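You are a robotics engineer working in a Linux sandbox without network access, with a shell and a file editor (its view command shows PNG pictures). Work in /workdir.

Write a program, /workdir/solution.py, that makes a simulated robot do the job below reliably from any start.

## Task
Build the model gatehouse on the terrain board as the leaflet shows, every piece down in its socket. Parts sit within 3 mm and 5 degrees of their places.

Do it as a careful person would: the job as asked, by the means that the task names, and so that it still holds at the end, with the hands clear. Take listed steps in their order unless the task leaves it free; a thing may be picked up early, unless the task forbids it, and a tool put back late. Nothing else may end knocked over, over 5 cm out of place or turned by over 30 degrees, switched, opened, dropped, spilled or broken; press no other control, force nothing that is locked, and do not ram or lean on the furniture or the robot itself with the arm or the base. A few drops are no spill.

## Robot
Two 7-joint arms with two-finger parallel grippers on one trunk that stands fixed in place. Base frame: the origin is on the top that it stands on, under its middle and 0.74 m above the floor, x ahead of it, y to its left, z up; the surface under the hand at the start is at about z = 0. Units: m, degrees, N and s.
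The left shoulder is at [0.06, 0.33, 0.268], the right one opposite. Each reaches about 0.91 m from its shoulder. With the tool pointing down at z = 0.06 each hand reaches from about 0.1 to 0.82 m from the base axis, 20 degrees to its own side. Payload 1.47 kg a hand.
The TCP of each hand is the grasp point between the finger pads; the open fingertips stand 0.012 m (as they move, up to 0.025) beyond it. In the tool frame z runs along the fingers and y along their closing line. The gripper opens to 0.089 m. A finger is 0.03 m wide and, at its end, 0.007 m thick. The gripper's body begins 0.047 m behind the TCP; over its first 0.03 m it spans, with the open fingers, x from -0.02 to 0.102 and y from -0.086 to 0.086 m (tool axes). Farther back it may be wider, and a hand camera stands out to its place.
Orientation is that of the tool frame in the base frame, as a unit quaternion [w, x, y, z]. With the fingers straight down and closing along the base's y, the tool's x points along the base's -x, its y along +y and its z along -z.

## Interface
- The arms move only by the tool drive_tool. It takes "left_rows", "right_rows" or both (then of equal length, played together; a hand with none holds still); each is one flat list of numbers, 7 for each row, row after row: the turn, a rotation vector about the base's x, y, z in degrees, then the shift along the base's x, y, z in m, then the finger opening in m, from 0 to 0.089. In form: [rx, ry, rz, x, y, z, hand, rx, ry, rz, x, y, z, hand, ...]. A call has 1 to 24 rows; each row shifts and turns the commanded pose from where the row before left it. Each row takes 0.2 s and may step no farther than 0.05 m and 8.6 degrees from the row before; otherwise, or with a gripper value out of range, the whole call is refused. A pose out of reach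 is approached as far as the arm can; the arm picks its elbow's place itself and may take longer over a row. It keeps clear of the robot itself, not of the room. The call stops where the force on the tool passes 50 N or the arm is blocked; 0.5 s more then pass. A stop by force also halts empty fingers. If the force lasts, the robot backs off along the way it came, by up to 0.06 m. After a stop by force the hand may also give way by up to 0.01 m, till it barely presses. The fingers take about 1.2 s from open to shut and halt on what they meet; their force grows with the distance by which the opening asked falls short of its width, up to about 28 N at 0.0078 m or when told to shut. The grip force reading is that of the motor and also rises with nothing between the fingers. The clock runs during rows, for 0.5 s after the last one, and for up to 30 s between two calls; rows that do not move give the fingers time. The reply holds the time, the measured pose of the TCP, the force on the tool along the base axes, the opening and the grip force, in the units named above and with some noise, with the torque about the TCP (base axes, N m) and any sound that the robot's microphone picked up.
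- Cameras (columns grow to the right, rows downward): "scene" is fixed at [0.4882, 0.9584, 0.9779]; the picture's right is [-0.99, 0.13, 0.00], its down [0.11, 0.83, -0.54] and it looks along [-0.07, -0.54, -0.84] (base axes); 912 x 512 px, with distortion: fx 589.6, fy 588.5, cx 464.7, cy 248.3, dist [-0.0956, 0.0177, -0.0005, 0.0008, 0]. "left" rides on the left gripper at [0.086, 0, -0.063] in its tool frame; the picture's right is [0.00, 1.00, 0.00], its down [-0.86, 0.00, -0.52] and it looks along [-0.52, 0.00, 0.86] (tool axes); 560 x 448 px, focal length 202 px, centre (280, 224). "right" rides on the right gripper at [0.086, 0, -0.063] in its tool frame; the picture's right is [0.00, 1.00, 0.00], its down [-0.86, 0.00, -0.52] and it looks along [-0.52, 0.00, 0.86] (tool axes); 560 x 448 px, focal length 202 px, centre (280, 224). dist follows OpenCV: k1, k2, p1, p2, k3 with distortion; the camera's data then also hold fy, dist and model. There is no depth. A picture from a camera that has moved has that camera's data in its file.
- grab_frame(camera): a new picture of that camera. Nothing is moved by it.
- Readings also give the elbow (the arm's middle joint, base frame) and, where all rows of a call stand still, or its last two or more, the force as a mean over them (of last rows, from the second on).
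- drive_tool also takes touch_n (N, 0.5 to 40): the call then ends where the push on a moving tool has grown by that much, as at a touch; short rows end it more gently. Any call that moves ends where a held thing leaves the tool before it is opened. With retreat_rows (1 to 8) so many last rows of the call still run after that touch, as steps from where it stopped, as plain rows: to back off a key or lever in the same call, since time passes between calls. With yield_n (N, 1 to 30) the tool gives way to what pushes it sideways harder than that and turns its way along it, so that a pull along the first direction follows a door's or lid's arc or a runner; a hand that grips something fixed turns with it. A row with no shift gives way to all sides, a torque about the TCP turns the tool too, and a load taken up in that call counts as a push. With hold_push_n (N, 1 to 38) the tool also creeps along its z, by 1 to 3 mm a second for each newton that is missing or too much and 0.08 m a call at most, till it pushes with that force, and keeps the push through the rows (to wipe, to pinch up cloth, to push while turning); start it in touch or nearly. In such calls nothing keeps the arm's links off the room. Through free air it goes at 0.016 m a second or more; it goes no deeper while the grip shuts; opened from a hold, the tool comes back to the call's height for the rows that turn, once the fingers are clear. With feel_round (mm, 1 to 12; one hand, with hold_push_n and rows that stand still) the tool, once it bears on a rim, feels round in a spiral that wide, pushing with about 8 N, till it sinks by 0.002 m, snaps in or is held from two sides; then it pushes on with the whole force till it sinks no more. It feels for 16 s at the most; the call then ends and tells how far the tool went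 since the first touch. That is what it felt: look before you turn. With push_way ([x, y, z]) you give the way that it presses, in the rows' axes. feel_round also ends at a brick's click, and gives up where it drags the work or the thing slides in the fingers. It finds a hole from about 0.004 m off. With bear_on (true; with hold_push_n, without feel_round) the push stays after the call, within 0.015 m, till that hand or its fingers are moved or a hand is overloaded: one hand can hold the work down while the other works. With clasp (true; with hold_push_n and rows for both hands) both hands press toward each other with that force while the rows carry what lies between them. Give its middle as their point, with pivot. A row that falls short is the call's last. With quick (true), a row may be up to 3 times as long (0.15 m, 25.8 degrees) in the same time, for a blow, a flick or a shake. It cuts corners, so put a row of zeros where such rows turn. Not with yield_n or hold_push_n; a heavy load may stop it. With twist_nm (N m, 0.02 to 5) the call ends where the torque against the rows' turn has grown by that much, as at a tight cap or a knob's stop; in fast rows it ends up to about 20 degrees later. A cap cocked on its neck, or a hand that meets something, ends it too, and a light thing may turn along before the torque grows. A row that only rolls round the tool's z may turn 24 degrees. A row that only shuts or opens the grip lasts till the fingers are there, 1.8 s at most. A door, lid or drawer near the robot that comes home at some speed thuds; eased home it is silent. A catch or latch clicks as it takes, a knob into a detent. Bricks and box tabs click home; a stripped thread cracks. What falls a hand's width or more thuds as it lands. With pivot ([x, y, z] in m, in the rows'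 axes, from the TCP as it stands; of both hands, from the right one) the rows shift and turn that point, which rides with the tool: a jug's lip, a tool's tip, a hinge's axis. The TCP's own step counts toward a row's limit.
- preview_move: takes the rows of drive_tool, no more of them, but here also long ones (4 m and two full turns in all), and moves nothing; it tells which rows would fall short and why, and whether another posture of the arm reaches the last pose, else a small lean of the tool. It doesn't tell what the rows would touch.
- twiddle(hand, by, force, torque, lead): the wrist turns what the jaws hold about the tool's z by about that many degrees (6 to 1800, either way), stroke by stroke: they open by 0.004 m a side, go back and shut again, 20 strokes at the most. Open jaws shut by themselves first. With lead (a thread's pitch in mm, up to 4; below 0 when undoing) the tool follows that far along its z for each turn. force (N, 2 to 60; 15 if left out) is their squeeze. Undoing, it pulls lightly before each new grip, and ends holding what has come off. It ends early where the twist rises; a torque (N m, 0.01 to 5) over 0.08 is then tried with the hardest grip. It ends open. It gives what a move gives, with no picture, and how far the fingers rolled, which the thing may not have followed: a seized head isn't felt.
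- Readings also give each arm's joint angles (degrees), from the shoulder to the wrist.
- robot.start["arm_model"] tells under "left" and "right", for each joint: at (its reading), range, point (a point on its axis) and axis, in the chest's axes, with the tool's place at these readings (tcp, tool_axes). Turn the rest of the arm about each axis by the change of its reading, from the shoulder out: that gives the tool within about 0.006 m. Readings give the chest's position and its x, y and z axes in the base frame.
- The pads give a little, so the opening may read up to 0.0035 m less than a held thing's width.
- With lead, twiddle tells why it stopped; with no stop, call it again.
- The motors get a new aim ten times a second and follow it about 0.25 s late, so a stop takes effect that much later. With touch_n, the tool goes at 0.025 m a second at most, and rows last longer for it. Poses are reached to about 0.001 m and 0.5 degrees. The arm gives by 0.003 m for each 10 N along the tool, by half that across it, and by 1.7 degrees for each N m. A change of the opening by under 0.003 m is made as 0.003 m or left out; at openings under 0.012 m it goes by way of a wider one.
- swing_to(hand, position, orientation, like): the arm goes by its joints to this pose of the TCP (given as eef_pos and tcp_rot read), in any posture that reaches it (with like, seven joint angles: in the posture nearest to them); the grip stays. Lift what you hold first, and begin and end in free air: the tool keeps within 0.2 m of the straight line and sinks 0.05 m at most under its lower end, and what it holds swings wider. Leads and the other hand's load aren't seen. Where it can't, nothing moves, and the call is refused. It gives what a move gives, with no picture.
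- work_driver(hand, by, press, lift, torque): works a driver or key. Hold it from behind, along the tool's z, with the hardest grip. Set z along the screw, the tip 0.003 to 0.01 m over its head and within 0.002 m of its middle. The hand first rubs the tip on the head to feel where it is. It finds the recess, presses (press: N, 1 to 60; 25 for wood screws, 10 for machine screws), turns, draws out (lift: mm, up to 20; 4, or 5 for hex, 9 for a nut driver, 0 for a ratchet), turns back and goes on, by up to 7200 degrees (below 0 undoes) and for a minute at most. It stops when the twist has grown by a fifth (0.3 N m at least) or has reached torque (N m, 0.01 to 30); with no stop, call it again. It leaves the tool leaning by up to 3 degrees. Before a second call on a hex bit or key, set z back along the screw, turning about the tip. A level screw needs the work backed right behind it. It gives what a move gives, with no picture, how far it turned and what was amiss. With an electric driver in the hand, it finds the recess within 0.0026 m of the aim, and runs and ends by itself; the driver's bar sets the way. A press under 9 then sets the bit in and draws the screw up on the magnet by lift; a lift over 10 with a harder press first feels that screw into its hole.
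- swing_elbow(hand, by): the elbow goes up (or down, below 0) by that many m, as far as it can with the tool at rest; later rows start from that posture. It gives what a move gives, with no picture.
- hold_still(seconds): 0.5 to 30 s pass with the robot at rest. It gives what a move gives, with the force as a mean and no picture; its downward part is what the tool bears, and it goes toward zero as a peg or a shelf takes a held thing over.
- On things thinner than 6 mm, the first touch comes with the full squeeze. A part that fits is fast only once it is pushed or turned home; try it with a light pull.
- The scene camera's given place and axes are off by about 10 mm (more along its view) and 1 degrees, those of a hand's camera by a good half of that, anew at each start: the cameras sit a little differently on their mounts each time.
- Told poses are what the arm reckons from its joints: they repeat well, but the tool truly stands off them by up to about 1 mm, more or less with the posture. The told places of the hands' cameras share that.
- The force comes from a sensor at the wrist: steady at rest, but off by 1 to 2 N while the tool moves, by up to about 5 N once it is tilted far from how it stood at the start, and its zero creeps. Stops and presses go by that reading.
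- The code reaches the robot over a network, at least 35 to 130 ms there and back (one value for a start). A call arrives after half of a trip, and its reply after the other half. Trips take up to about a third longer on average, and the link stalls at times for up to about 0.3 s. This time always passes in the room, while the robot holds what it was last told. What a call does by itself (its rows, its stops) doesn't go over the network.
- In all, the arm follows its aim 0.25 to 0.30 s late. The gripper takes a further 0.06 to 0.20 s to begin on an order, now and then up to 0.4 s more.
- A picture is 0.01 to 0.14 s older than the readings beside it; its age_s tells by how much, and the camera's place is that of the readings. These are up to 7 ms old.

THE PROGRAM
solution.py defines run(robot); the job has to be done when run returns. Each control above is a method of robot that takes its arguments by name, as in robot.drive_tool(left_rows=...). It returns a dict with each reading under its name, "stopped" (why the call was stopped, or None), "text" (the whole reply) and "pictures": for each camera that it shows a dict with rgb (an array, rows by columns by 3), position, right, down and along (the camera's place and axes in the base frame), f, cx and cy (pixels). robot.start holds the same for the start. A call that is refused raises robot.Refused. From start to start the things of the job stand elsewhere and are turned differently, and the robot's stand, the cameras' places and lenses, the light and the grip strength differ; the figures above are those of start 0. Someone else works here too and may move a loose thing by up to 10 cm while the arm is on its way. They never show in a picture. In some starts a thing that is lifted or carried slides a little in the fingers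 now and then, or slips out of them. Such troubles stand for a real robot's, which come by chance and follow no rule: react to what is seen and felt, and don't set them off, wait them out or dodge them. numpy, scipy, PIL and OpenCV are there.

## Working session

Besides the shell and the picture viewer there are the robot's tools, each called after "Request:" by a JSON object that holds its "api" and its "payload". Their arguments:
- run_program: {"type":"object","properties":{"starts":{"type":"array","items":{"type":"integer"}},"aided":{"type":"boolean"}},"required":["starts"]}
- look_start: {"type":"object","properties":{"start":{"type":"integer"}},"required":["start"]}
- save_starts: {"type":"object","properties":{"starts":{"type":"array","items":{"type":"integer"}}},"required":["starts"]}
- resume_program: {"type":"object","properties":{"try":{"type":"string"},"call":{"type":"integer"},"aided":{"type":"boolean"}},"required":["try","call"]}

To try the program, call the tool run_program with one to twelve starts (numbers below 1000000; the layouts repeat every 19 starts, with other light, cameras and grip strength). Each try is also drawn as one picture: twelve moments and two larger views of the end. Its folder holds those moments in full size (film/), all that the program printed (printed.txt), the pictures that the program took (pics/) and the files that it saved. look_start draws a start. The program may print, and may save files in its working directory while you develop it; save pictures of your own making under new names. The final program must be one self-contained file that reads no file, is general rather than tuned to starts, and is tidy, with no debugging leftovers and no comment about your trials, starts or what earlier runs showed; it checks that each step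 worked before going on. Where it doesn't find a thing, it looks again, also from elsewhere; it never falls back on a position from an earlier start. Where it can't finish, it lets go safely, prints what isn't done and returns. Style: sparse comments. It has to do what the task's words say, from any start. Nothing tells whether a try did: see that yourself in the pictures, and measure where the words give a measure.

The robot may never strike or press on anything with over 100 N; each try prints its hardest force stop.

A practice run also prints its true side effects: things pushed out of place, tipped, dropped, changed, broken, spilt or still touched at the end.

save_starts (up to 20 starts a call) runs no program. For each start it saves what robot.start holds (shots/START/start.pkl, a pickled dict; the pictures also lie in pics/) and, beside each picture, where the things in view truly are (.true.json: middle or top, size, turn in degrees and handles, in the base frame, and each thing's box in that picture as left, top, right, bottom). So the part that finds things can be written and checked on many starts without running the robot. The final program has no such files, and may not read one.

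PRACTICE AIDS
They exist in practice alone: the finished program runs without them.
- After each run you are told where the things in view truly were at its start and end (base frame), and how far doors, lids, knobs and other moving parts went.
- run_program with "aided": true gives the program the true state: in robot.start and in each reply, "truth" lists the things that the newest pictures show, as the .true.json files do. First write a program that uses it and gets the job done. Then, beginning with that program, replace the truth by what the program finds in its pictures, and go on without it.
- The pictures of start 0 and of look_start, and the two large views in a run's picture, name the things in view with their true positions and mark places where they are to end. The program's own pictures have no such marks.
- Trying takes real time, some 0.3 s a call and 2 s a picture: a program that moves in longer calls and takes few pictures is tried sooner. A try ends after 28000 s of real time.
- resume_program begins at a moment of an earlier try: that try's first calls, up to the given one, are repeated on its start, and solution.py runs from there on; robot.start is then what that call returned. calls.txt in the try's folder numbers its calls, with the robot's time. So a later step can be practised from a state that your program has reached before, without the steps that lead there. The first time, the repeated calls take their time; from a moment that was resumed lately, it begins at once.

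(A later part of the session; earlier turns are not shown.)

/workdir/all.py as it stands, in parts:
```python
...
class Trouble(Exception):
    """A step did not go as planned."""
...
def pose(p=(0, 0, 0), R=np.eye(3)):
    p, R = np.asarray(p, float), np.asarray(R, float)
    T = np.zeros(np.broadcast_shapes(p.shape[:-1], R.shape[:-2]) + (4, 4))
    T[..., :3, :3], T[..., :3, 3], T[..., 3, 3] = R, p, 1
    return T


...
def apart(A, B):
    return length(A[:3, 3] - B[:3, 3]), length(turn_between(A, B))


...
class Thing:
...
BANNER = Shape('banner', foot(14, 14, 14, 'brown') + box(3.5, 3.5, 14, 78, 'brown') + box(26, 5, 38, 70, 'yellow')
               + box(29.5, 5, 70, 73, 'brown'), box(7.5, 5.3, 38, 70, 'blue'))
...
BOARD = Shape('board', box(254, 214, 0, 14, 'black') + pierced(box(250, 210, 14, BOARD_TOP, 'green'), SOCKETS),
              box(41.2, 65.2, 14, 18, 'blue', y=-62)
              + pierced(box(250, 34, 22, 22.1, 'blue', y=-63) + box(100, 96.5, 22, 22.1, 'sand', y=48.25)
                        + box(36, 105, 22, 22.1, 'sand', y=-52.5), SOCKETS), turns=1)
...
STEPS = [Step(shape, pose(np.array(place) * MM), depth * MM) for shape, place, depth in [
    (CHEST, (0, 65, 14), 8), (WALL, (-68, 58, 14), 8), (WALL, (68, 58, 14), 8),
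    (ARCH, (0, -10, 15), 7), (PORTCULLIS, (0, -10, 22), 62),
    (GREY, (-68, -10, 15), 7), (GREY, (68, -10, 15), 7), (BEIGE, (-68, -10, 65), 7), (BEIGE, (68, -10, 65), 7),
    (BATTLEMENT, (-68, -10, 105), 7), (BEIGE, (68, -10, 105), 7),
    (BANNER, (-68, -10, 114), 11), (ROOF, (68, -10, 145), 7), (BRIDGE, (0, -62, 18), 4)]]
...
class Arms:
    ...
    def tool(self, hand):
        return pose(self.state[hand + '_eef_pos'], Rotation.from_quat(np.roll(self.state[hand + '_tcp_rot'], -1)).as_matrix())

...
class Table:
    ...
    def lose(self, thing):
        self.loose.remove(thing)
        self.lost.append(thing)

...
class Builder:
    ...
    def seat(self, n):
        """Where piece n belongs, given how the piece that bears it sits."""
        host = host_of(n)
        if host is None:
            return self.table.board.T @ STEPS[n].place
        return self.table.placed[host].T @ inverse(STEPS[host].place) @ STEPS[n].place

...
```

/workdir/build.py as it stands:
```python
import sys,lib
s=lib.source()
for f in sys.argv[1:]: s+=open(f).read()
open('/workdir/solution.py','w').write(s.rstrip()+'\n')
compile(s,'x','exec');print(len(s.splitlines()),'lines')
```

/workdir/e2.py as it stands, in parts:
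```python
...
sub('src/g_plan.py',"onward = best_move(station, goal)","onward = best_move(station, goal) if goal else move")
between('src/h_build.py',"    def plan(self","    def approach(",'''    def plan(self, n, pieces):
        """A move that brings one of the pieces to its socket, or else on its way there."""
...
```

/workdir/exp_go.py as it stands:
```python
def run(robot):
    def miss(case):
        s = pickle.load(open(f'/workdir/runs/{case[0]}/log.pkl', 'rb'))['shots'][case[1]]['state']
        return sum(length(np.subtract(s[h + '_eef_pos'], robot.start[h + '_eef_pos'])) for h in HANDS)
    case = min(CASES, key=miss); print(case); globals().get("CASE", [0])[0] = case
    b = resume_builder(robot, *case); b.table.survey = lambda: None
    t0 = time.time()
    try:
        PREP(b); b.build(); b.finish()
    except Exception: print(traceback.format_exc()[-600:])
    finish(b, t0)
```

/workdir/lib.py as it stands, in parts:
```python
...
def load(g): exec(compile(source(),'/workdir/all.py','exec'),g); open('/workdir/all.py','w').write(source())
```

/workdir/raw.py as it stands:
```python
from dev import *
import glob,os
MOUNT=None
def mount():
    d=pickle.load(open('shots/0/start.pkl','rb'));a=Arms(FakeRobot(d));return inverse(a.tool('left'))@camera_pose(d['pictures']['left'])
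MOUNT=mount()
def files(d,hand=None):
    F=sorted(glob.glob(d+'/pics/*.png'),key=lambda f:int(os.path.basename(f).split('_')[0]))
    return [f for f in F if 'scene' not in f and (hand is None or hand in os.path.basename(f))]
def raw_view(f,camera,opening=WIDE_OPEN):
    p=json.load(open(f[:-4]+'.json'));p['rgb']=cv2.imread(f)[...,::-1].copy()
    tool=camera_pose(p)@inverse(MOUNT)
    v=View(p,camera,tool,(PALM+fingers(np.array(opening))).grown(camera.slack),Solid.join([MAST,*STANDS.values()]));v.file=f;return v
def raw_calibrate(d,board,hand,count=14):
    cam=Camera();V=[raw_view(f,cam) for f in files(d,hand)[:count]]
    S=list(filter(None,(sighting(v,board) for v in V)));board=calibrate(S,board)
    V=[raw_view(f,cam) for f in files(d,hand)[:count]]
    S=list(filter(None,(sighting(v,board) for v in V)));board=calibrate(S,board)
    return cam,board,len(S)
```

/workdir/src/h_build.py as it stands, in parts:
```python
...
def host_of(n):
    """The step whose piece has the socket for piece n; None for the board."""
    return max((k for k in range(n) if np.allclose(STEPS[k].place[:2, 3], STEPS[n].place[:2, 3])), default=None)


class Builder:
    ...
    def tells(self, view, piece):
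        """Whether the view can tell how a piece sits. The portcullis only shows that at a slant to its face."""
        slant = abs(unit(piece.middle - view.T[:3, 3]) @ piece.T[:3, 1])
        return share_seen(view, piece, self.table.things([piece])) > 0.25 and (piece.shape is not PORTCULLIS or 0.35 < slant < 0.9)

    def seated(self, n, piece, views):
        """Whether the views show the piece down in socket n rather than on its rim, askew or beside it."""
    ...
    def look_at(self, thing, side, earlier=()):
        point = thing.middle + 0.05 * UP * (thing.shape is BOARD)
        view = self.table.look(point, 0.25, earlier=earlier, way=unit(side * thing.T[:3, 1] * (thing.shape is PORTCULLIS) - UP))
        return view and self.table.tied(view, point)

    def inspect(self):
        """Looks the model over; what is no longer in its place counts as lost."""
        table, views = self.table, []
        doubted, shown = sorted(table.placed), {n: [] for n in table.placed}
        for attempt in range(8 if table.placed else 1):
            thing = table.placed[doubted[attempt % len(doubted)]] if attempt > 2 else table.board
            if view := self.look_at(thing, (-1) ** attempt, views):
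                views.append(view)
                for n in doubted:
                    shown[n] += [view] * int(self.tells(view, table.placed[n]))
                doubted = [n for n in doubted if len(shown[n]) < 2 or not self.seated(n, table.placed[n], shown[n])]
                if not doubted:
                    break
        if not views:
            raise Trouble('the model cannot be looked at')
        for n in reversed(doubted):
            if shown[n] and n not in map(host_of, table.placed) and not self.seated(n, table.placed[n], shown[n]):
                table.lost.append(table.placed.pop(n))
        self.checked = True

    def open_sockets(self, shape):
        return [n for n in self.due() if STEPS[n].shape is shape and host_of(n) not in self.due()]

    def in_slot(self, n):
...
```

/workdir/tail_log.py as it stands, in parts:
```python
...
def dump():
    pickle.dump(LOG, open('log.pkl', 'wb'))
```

```bash
cd /workdir && export OMP_NUM_THREADS=1 && cat edit.py && python3 - <<'EOF'
import re
p='src/h_build.py';s=open(p).read()
old=s[s.index("    def inspect(self):"):s.index("    def open_sockets(self, shape):")]
new='''    def inspect(self):
        """Looks the model over; what is no longer in its place counts as lost."""
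        table, views, doubted = self.table, [], sorted(self.table.placed)

        def sits(n, least):
            shown = [view for view in views if self.tells(view, table.placed[n])]
            return self.seated(n, table.placed[n], shown) if len(shown) >= least else None

        for attempt in range(8 if table.placed else 1):
            thing = table.placed[doubted[attempt % len(doubted)]] if attempt > 2 else table.board
            if view := self.look_at(thing, (-1) ** attempt, views):
                views.append(view)
                if not (doubted := [n for n in doubted if not sits(n, 2)]):
                    break
        if not views:
            raise Trouble('the model cannot be looked at')
        for n in sorted(table.placed, reverse=True):
            if n in doubted and n not in map(host_of, table.placed) and sits(n, 1) is False:
                table.lost.append(table.placed.pop(n))
                doubted.append(host_of(n))
        self.checked = True

'''
open(p,'w').write(s.replace(old,new))
EOF
python3 - <<'EOF'
from raw import *
d='runs/038_start9009';fix,T=pickle.load(open('c9009.pkl','rb'))
cam,board,n=raw_calibrate(d,Thing(BOARD,T),'right');print(n,apart(board.T,T),cam.fix.round(4))
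pickle.dump(cam.fix,open('c9009r.pkl','wb'))
EOF
sed -n 618,632p runs/038_start9009/calls.txt; grep -n 'STEP 11' -B3 runs/036_start60/notes.txt | head
```

```text
def sub(p,a,b):
    p='/workdir/'+p;s=open(p).read(); assert s.count(a)==1,(p,a,s.count(a)); open(p,'w').write(s.replace(a,b))
def between(p,a,b,new):
    p='/workdir/'+p;s=open(p).read(); i=s.index(a); j=s.index(b,i+1) if b else len(s); open(p,'w').write(s[:i]+new+s[j:])
10 (np.float64(0.00031613825031383806), np.float64(0.0006733461733636856)) [[ 9.999e-01 -9.500e-03 -4.500e-03 -2.000e-03]
 [ 9.500e-03  9.999e-01 -3.100e-03 -1.300e-03]
 [ 4.500e-03  3.000e-03  1.000e+00  9.000e-04]
 [ 0.000e+00  0.000e+00  0.000e+00  1.000e+00]]
618 1054.2 s drive_tool
619 1055.2 s hold_still
620 1055.3 s grab_frame
621 1058.6 s drive_tool
622 1059.8 s drive_tool
623 1061.4 s drive_tool
624 1062.5 s hold_still
625 1062.5 s grab_frame
626 1065.2 s swing_to
627 1066.9 s swing_to
628 1069.3 s swing_to
629 1070.3 s hold_still
630 1070.4 s grab_frame
631 1072.8 s swing_to
632 1075.0 s swing_to
284-  picture 95 left
285-  model moved [0.3, -0.3, 0.0] 0.1 rest [0.0, 0.0, 0.4] [-0.0, 0.1, 0.0] ev 0.78
286-  seated 10 True views 1 merit 0.79
287:STEP 11 banner t=716 left cost 3.1 at [0.59, 0.4, 0.04] grasp [-0.0, -16.6, 55.3] z [0.0, 0.5, -0.87] final True
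```

```bash
cd /workdir && export OMP_NUM_THREADS=1 && cat > exp_cfg.py <<'EOF'

CASES=[('036_start60',95)]
def PREP(b):
    t, a = b.table, b.arms
    a.cameras['left'].fix, T = pickle.load(open('/workdir/c9009.pkl', 'rb')); a.cameras['right'].fix = pickle.load(open('/workdir/c9009r.pkl', 'rb'))
    t.board.T = T; t.placed = {}
    for n in range(11): t.placed[n] = Thing(STEPS[n].shape, b.seat(n))
    banner = next(x for x in t.loose if x.shape is BANNER)
    banner.T = pose(a.tool('left')[:3, 3] * [1, 1, 0]); t.lose(banner); b.checked = False
EOF
python3 build.py tail_dbg.py exp_head.py exp_cfg.py exp_go.py
```

```text
2222 lines
```

Request:
{"api": "resume_program", "payload": {"try": "038_start9009", "call": 624, "aided": true}}

```text
start 9009: the program ran to its end; ended at 1604 s after 306 calls; force stops 0; side effects: none; picture: runs/046_start9009/film.png
truly, at the start (base frame, m): grey tower storey middle [0.573, 0.233, 0.029], turned 123.0 degrees; grey tower storey middle [0.269, -0.055, 0.029], turned 152.0 degrees; beige tower storey middle [0.579, 0.55, 0.024], turned 80.0 degrees; beige tower storey middle [0.079, 0.179, 0.024], turned -68.0 degrees; beige tower storey middle [0.158, -0.04, 0.024], turned 146.0 degrees; battlement middle [0.718, 0.258, 0.015], turned 166.0 degrees; yellow banner middle [0.592, 0.401, 0.039], turned -128.0 degrees; red roof middle [0.192, -0.273, 0.029], turned 160.0 degrees; gate arch middle [0.514, 0.302, 0.035], turned 105.0 degrees; portcullis middle [0.486, 0.402, 0.044], turned -110.0 degrees; curtain wall middle [0.63, 0.497, 0.027], turned -36.0 degrees; curtain wall middle [0.078, -0.095, 0.027], turned -136.0 degrees; wooden bridge middle [0.214, -0.171, 0.009], turned -37.0 degrees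; gatehouse leaflet middle [0.611, -0.023, 0.133], turned -137.0 degrees; terrain board middle [0.329, 0.166, 0.011], turned -135.0 degrees; slotted block middle [0.487, 0.402, 0.012], turned -110.0 degrees
truly, at the end (base frame, m): grey tower storey middle [0.273, 0.126, 0.044], turned 45.0 degrees; grey tower storey middle [0.37, 0.222, 0.044], turned -135.0 degrees; beige tower storey middle [0.274, 0.126, 0.089], turned -135.0 degrees; beige tower storey middle [0.274, 0.126, 0.129], turned 45.0 degrees; beige tower storey middle [0.371, 0.222, 0.089], turned 45.0 degrees; battlement middle [0.371, 0.222, 0.12], turned 134.0 degrees; yellow banner middle [0.371, 0.222, 0.153], turned 44.0 degrees; red roof middle [0.274, 0.125, 0.174], turned 135.0 degrees; gate arch middle [0.322, 0.174, 0.05], turned -134.0 degrees; portcullis middle [0.322, 0.174, 0.062], turned -135.0 degrees; curtain wall middle [0.321, 0.078, 0.041], turned -135.0 degrees; curtain wall middle [0.417, 0.173, 0.041], turned -135.0 degrees; wooden bridge middle [0.284, 0.212, 0.027], turned 45.0 degrees; treasure chest middle [0.374, 0.121, 0.028], turned -135.0 degrees; gatehouse leaflet middle [0.611, -0.023, 0.133], turned -137.0 degrees; masking tape middle [0.304, -0.445, 0.013], turned -120.0 degrees
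('036_start60', 95)
rim hits 0 feels 1 slides 0 placed 14 views 83 calls 225 time 1604.1 real 657 cpu 126 MB 246
```

```bash
cd /workdir && export OMP_NUM_THREADS=1 && python3 build.py; r=$(ls runs | tail -1); grep -E 'STEP|SABOT|seated.*False|FEEL|FOUND|done|Trouble|RIM|FORCE|STOPPED|^!|study' runs/$r/notes.txt | cut -c1-170
```

```text
2068 lines
  study banner [0.554, 0.264, 0.039] -> 0.81 [0.554, 0.264, 0.039] cpu 9
  FOUND banner [0.554, 0.264, 0.039] up [0.0, 0.0, 1.0]
  seated 10 False views 2 merit 0.28
  seated 8 False views 2 merit 0.52
  seated 10 False views 3 merit 0.30
  seated 8 False views 2 merit 0.48
  seated 10 False views 3 merit 0.30
  seated 8 False views 2 merit 0.48
  seated 10 False views 4 merit 0.31
  seated 8 False views 2 merit 0.51
  seated 10 False views 5 merit 0.35
  seated 8 False views 2 merit 0.53
  seated 10 False views 6 merit 0.34
  seated 8 False views 3 merit 0.51
  seated 10 False views 7 merit 0.33
  seated 10 False views 7 merit 0.33
  seated 8 False views 7 merit 0.51
  seated 6 False views 7 merit 0.16
  done inspect
  study beige storey [0.275, 0.125, 0.095] -> 0.86 [0.274, 0.127, 0.092] cpu 33
  FOUND beige storey [0.274, 0.127, 0.092] up [0.16, -0.01, 0.99]
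  study beige storey [0.339, 0.129, 0.048] -> 0.00 None cpu 44
  study beige storey [0.054, 0.079, 0.026] -> 0.83 [0.034, 0.078, 0.026] cpu 48
  FOUND beige storey [0.034, 0.078, 0.026] up [1.0, 0.0, 0.0]
  NOTFOUND grey storey 0.14
  study grey storey [0.342, 0.138, 0.048] -> 0.00 None cpu 70
  NOTFOUND grey storey 0.25
STEP 6 grey storey t=1268 left cost 1.7 at [0.27, 0.13, 0.09] grasp [0.0, 0.0, 32.2] z [0.0, 0.0, -1.0] final False
  done set_down
  study grey storey [0.274, 0.124, 0.044] -> 0.89 [0.273, 0.126, 0.043] cpu 95
  FOUND grey storey [0.273, 0.126, 0.043] up [0.0, -0.0, 1.0]
STEP 8 beige storey t=1332 left cost 0.8 at [0.18, -0.03, 0.02] grasp [0.0, 0.0, 36.2] z [0.0, 0.0, -1.0] final True
STEP 10 beige storey t=1378 left cost 6.2 at [0.03, 0.08, 0.03] grasp [38.7, -0.0, 33.5] z [-1.0, 0.0, -0.0] final True
STEP 11 banner t=1423 left cost 3.0 at [0.55, 0.26, 0.04] grasp [-0.0, -16.6, 55.3] z [0.0, 0.5, -0.87] final True
STEP 12 roof t=1460 left cost 1.7 at [0.19, -0.27, 0.03] grasp [-0.0, -1.7, 26.6] z [0.0, 0.26, -0.97] final True
STEP 13 bridge t=1504 left cost 3.4 at [0.21, -0.17, 0.01] grasp [0.0, -20.0, 33.8] z [0.0, 0.0, -1.0] final True
  STOPPED drive_tool ['feel_round', 'hold_push_n', 'left_rows', 'push_way'] stopped in row 1 (left hand): it sank and bears again, or is held from two sides; the commande
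  FEEL [0.7, -1.6, 0.4] stopped in row 1 (left hand): it sank and bears again, or is held from two sides; the commanded pose is now the measured one
  done inspect
```

```bash
cd /workdir && export OMP_NUM_THREADS=1 && python3 - <<'EOF'
p='src/h_build.py';s=open(p).read();o=open('src_bak_0700/h_build.py').read()
cut=lambda s:s[s.index("    def inspect(self):"):s.index("    def open_sockets(self, shape):")]
open(p,'w').write(s.replace(cut(s),cut(o)))
EOF
diff -r src src_bak_0700 | grep -c '^[<>]'; python3 build.py tail_dbg.py exp_head.py exp_cfg.py exp_go.py
```

```text
19
2220 lines
```

Request:
{"api": "resume_program", "payload": {"try": "038_start9009", "call": 624, "aided": true}}

```text
start 9009: the program ran to its end; ended at 2491 s after 601 calls; force stops 0; side effects: none; picture: runs/047_start9009/film.png
truly, at the start (base frame, m): grey tower storey middle [0.573, 0.233, 0.029], turned 123.0 degrees; grey tower storey middle [0.269, -0.055, 0.029], turned 152.0 degrees; beige tower storey middle [0.579, 0.55, 0.024], turned 80.0 degrees; beige tower storey middle [0.079, 0.179, 0.024], turned -68.0 degrees; beige tower storey middle [0.158, -0.04, 0.024], turned 146.0 degrees; battlement middle [0.718, 0.258, 0.015], turned 166.0 degrees; yellow banner middle [0.592, 0.401, 0.039], turned -128.0 degrees; red roof middle [0.192, -0.273, 0.029], turned 160.0 degrees; gate arch middle [0.514, 0.302, 0.035], turned 105.0 degrees; portcullis middle [0.486, 0.402, 0.044], turned -110.0 degrees; curtain wall middle [0.63, 0.497, 0.027], turned -36.0 degrees; curtain wall middle [0.078, -0.095, 0.027], turned -136.0 degrees; wooden bridge middle [0.214, -0.171, 0.009], turned -37.0 degrees; gatehouse leaflet middle [0.611, -0.023, 0.133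], turned -137.0 degrees; terrain board middle [0.329, 0.166, 0.011], turned -135.0 degrees; slotted block middle [0.487, 0.402, 0.012], turned -110.0 degrees
truly, at the end (base frame, m): grey tower storey middle [0.273, 0.126, 0.044], turned 45.0 degrees; grey tower storey middle [0.37, 0.222, 0.044], turned -135.0 degrees; beige tower storey middle [0.274, 0.126, 0.089], turned -135.0 degrees; beige tower storey middle [-0.111, 0.13, 0.026], turned -180.0 degrees; beige tower storey middle [0.371, 0.222, 0.089], turned 45.0 degrees; battlement middle [0.372, 0.222, 0.12], turned 135.0 degrees; yellow banner middle [0.553, 0.264, 0.039], turned 45.0 degrees; red roof middle [0.192, -0.273, 0.029], turned 160.0 degrees; gate arch middle [0.322, 0.174, 0.05], turned -134.0 degrees; portcullis middle [0.322, 0.174, 0.062], turned -134.0 degrees; curtain wall middle [0.321, 0.078, 0.041], turned -135.0 degrees; curtain wall middle [0.417, 0.173, 0.041], turned -135.0 degrees; wooden bridge middle [0.214, -0.171, 0.009], turned -37.0 degrees; treasure chest middle [0.374, 0.121, 0.028], turned -135.0 degrees; terrain board middle [0.328, 0.167, 0.011], turned -135.0 degrees; gatehouse leaflet middle [0.611, -0.023, 0.133], turned -137.0 degrees
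('036_start60', 95)
Trouble: there is no clear way.
Trouble: there is no clear way.
Trouble: there is no clear way.
Trouble: there is no clear way.
Trouble: there is no clear way.
Trouble: there is no clear way.
Trouble: there is no clear way.
Trouble: there is no clear way.
Trouble: there is no clear way.
Trouble: there is no clear way.
Trouble: there is no clear way.
Trouble: there is no clear way.
Trouble: there is no clear way.
Trouble: there is no clear way.
Trouble: there is no clear way.
Traceback (most recent call last):
  File "solution.py", line 2218, in run
    PREP(b); b.build(); b.finish()
             ~~~~~~~^^
  File "solution.py", line 2023, in build
    raise Stuck('too many attempts came to nothing')
<run_path>.Stuck: too many attempts came to nothing

rim hits 0 feels 0 slides 2 placed 10 views 162 calls 441 time 2490.9 real 1794 cpu 660 MB 356
```

```bash
cd /workdir && export OMP_NUM_THREADS=1 && python3 build.py; r=$(ls runs | tail -1); grep -E 'STEP|SABOT|seated.*False|FEEL|FOUND|done|Trouble|RIM|FORCE|STOPPED|^!|study' runs/$r/notes.txt | cut -c1-170
```

```text
2066 lines
  study banner [0.554, 0.264, 0.039] -> 0.84 [0.554, 0.264, 0.039] cpu 11
  FOUND banner [0.554, 0.264, 0.039] up [0.0, 0.0, 1.0]
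  seated 10 False views 2 merit 0.28
  seated 8 False views 2 merit 0.51
  seated 10 False views 3 merit 0.30
  seated 8 False views 2 merit 0.46
  seated 10 False views 3 merit 0.30
  seated 8 False views 2 merit 0.47
  seated 10 False views 4 merit 0.32
  seated 8 False views 2 merit 0.46
  seated 10 False views 5 merit 0.35
  seated 8 False views 2 merit 0.51
  seated 10 False views 6 merit 0.34
  seated 8 False views 3 merit 0.50
  seated 10 False views 7 merit 0.34
  seated 10 False views 7 merit 0.34
  seated 8 False views 3 merit 0.49
  seated 6 False views 1 merit 0.19
  done inspect
  study beige storey [0.273, 0.126, 0.101] -> 0.85 [0.274, 0.127, 0.092] cpu 33
  FOUND beige storey [0.274, 0.127, 0.092] up [0.16, -0.01, 0.99]
  study beige storey [0.339, 0.13, 0.048] -> 0.00 None cpu 44
  study beige storey [0.262, 0.014, 0.024] -> 0.24 [0.267, 0.004, 0.024] cpu 54
  study beige storey [0.035, 0.078, 0.026] -> 0.81 [0.034, 0.078, 0.026] cpu 60
  FOUND beige storey [0.034, 0.078, 0.026] up [1.0, 0.0, 0.0]
  NOTFOUND grey storey 0.14
  study grey storey [0.343, 0.136, 0.048] -> 0.00 None cpu 80
  NOTFOUND grey storey 0.25
STEP 6 grey storey t=1294 left cost 1.7 at [0.27, 0.13, 0.09] grasp [0.0, 0.0, 32.2] z [0.0, 0.0, -1.0] final False
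  done set_down
  study grey storey [0.274, 0.126, 0.045] -> 0.89 [0.273, 0.126, 0.043] cpu 106
  FOUND grey storey [0.273, 0.126, 0.043] up [0.0, -0.0, 1.0]
STEP 8 beige storey t=1359 left cost 0.8 at [0.18, -0.03, 0.02] grasp [0.0, 0.0, 36.2] z [0.0, 0.0, -1.0] final True
STEP 10 beige storey t=1405 left cost 4.5 at [0.03, 0.08, 0.03] grasp [10.7, -0.0, 17.5] z [-1.0, 0.0, 0.0] final False
  done set_down
STEP 10 beige storey t=1477 left cost 2.9 at [-0.11, 0.13, 0.03] grasp [7.7, -0.0, 36.9] z [-0.87, 0.0, -0.5] final True
! place Trouble there is no clear way
  done set_down
  done put_aside
  done inspect
STEP 10 beige storey t=1593 left cost 2.9 at [-0.11, 0.13, 0.03] grasp [0.0, 11.7, 36.9] z [-0.0, -0.87, -0.5] final True
! take Trouble there is no clear way
  done inspect
STEP 10 beige storey t=1665 left cost 3.0 at [-0.11, 0.13, 0.03] grasp [0.0, 11.7, 40.9] z [-0.0, -0.87, -0.5] final True
! take Trouble there is no clear way
  done inspect
STEP 10 beige storey t=1736 right cost 3.2 at [-0.11, 0.13, 0.03] grasp [0.0, 3.4, 45.2] z [-0.0, -0.5, -0.87] final True
! take Trouble there is no clear way
  done inspect
STEP 10 beige storey t=1801 right cost 4.1 at [-0.11, 0.13, 0.03] grasp [0.0, 35.4, 37.2] z [-0.0, -0.5, -0.87] final True
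! take Trouble there is no clear way
  done inspect
STEP 10 beige storey t=1860 left cost 4.8 at [-0.11, 0.13, 0.03] grasp [0.0, 10.7, 41.5] z [-0.0, -1.0, -0.0] final True
! take Trouble there is no clear way
  seated 0 False views 2 merit 0.61
  done inspect
STEP 10 beige storey t=1938 left cost 4.6 at [-0.11, 0.13, 0.03] grasp [0.0, 42.0, 35.4] z [-0.0, -0.97, -0.26] final True
! take Trouble there is no clear way
  done inspect
STEP 10 beige storey t=2003 left cost 4.9 at [-0.11, 0.13, 0.03] grasp [0.0, 11.7, 36.9] z [-0.0, -0.87, -0.5] final True
! take Trouble there is no clear way
  done inspect
STEP 10 beige storey t=2074 left cost 5.0 at [-0.11, 0.13, 0.03] grasp [0.0, 11.7, 36.9] z [-0.0, -0.87, -0.5] final True
! take Trouble there is no clear way
  done inspect
STEP 10 beige storey t=2142 left cost 5.1 at [-0.11, 0.13, 0.03] grasp [0.0, 42.0, 35.4] z [-0.0, -0.97, -0.26] final True
! take Trouble there is no clear way
  done inspect
STEP 10 beige storey t=2213 left cost 5.1 at [-0.11, 0.13, 0.03] grasp [0.0, 6.7, 49.5] z [-0.0, -1.0, 0.0] final True
! take Trouble there is no clear way
  done inspect
STEP 10 beige storey t=2282 right cost 5.2 at [-0.11, 0.13, 0.03] grasp [0.0, 3.4, 45.2] z [-0.0, -0.5, -0.87] final True
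! take Trouble there is no clear way
  done inspect
STEP 10 beige storey t=2349 right cost 5.3 at [-0.11, 0.13, 0.03] grasp [0.0, 36.0, 40.2] z [0.0, 0.0, -1.0] final True
! take Trouble there is no clear way
  done inspect
STEP 10 beige storey t=2411 left cost 5.8 at [-0.11, 0.13, 0.03] grasp [0.0, 40.1, 49.6] z [-0.0, -0.71, -0.71] final True
! take Trouble there is no clear way
  done inspect
STEP 10 beige storey t=2486 left cost 6.0 at [-0.11, 0.13, 0.03] grasp [0.0, 31.4, 33.2] z [-0.0, -0.5, -0.87] final True
! take Trouble there is no clear way
```

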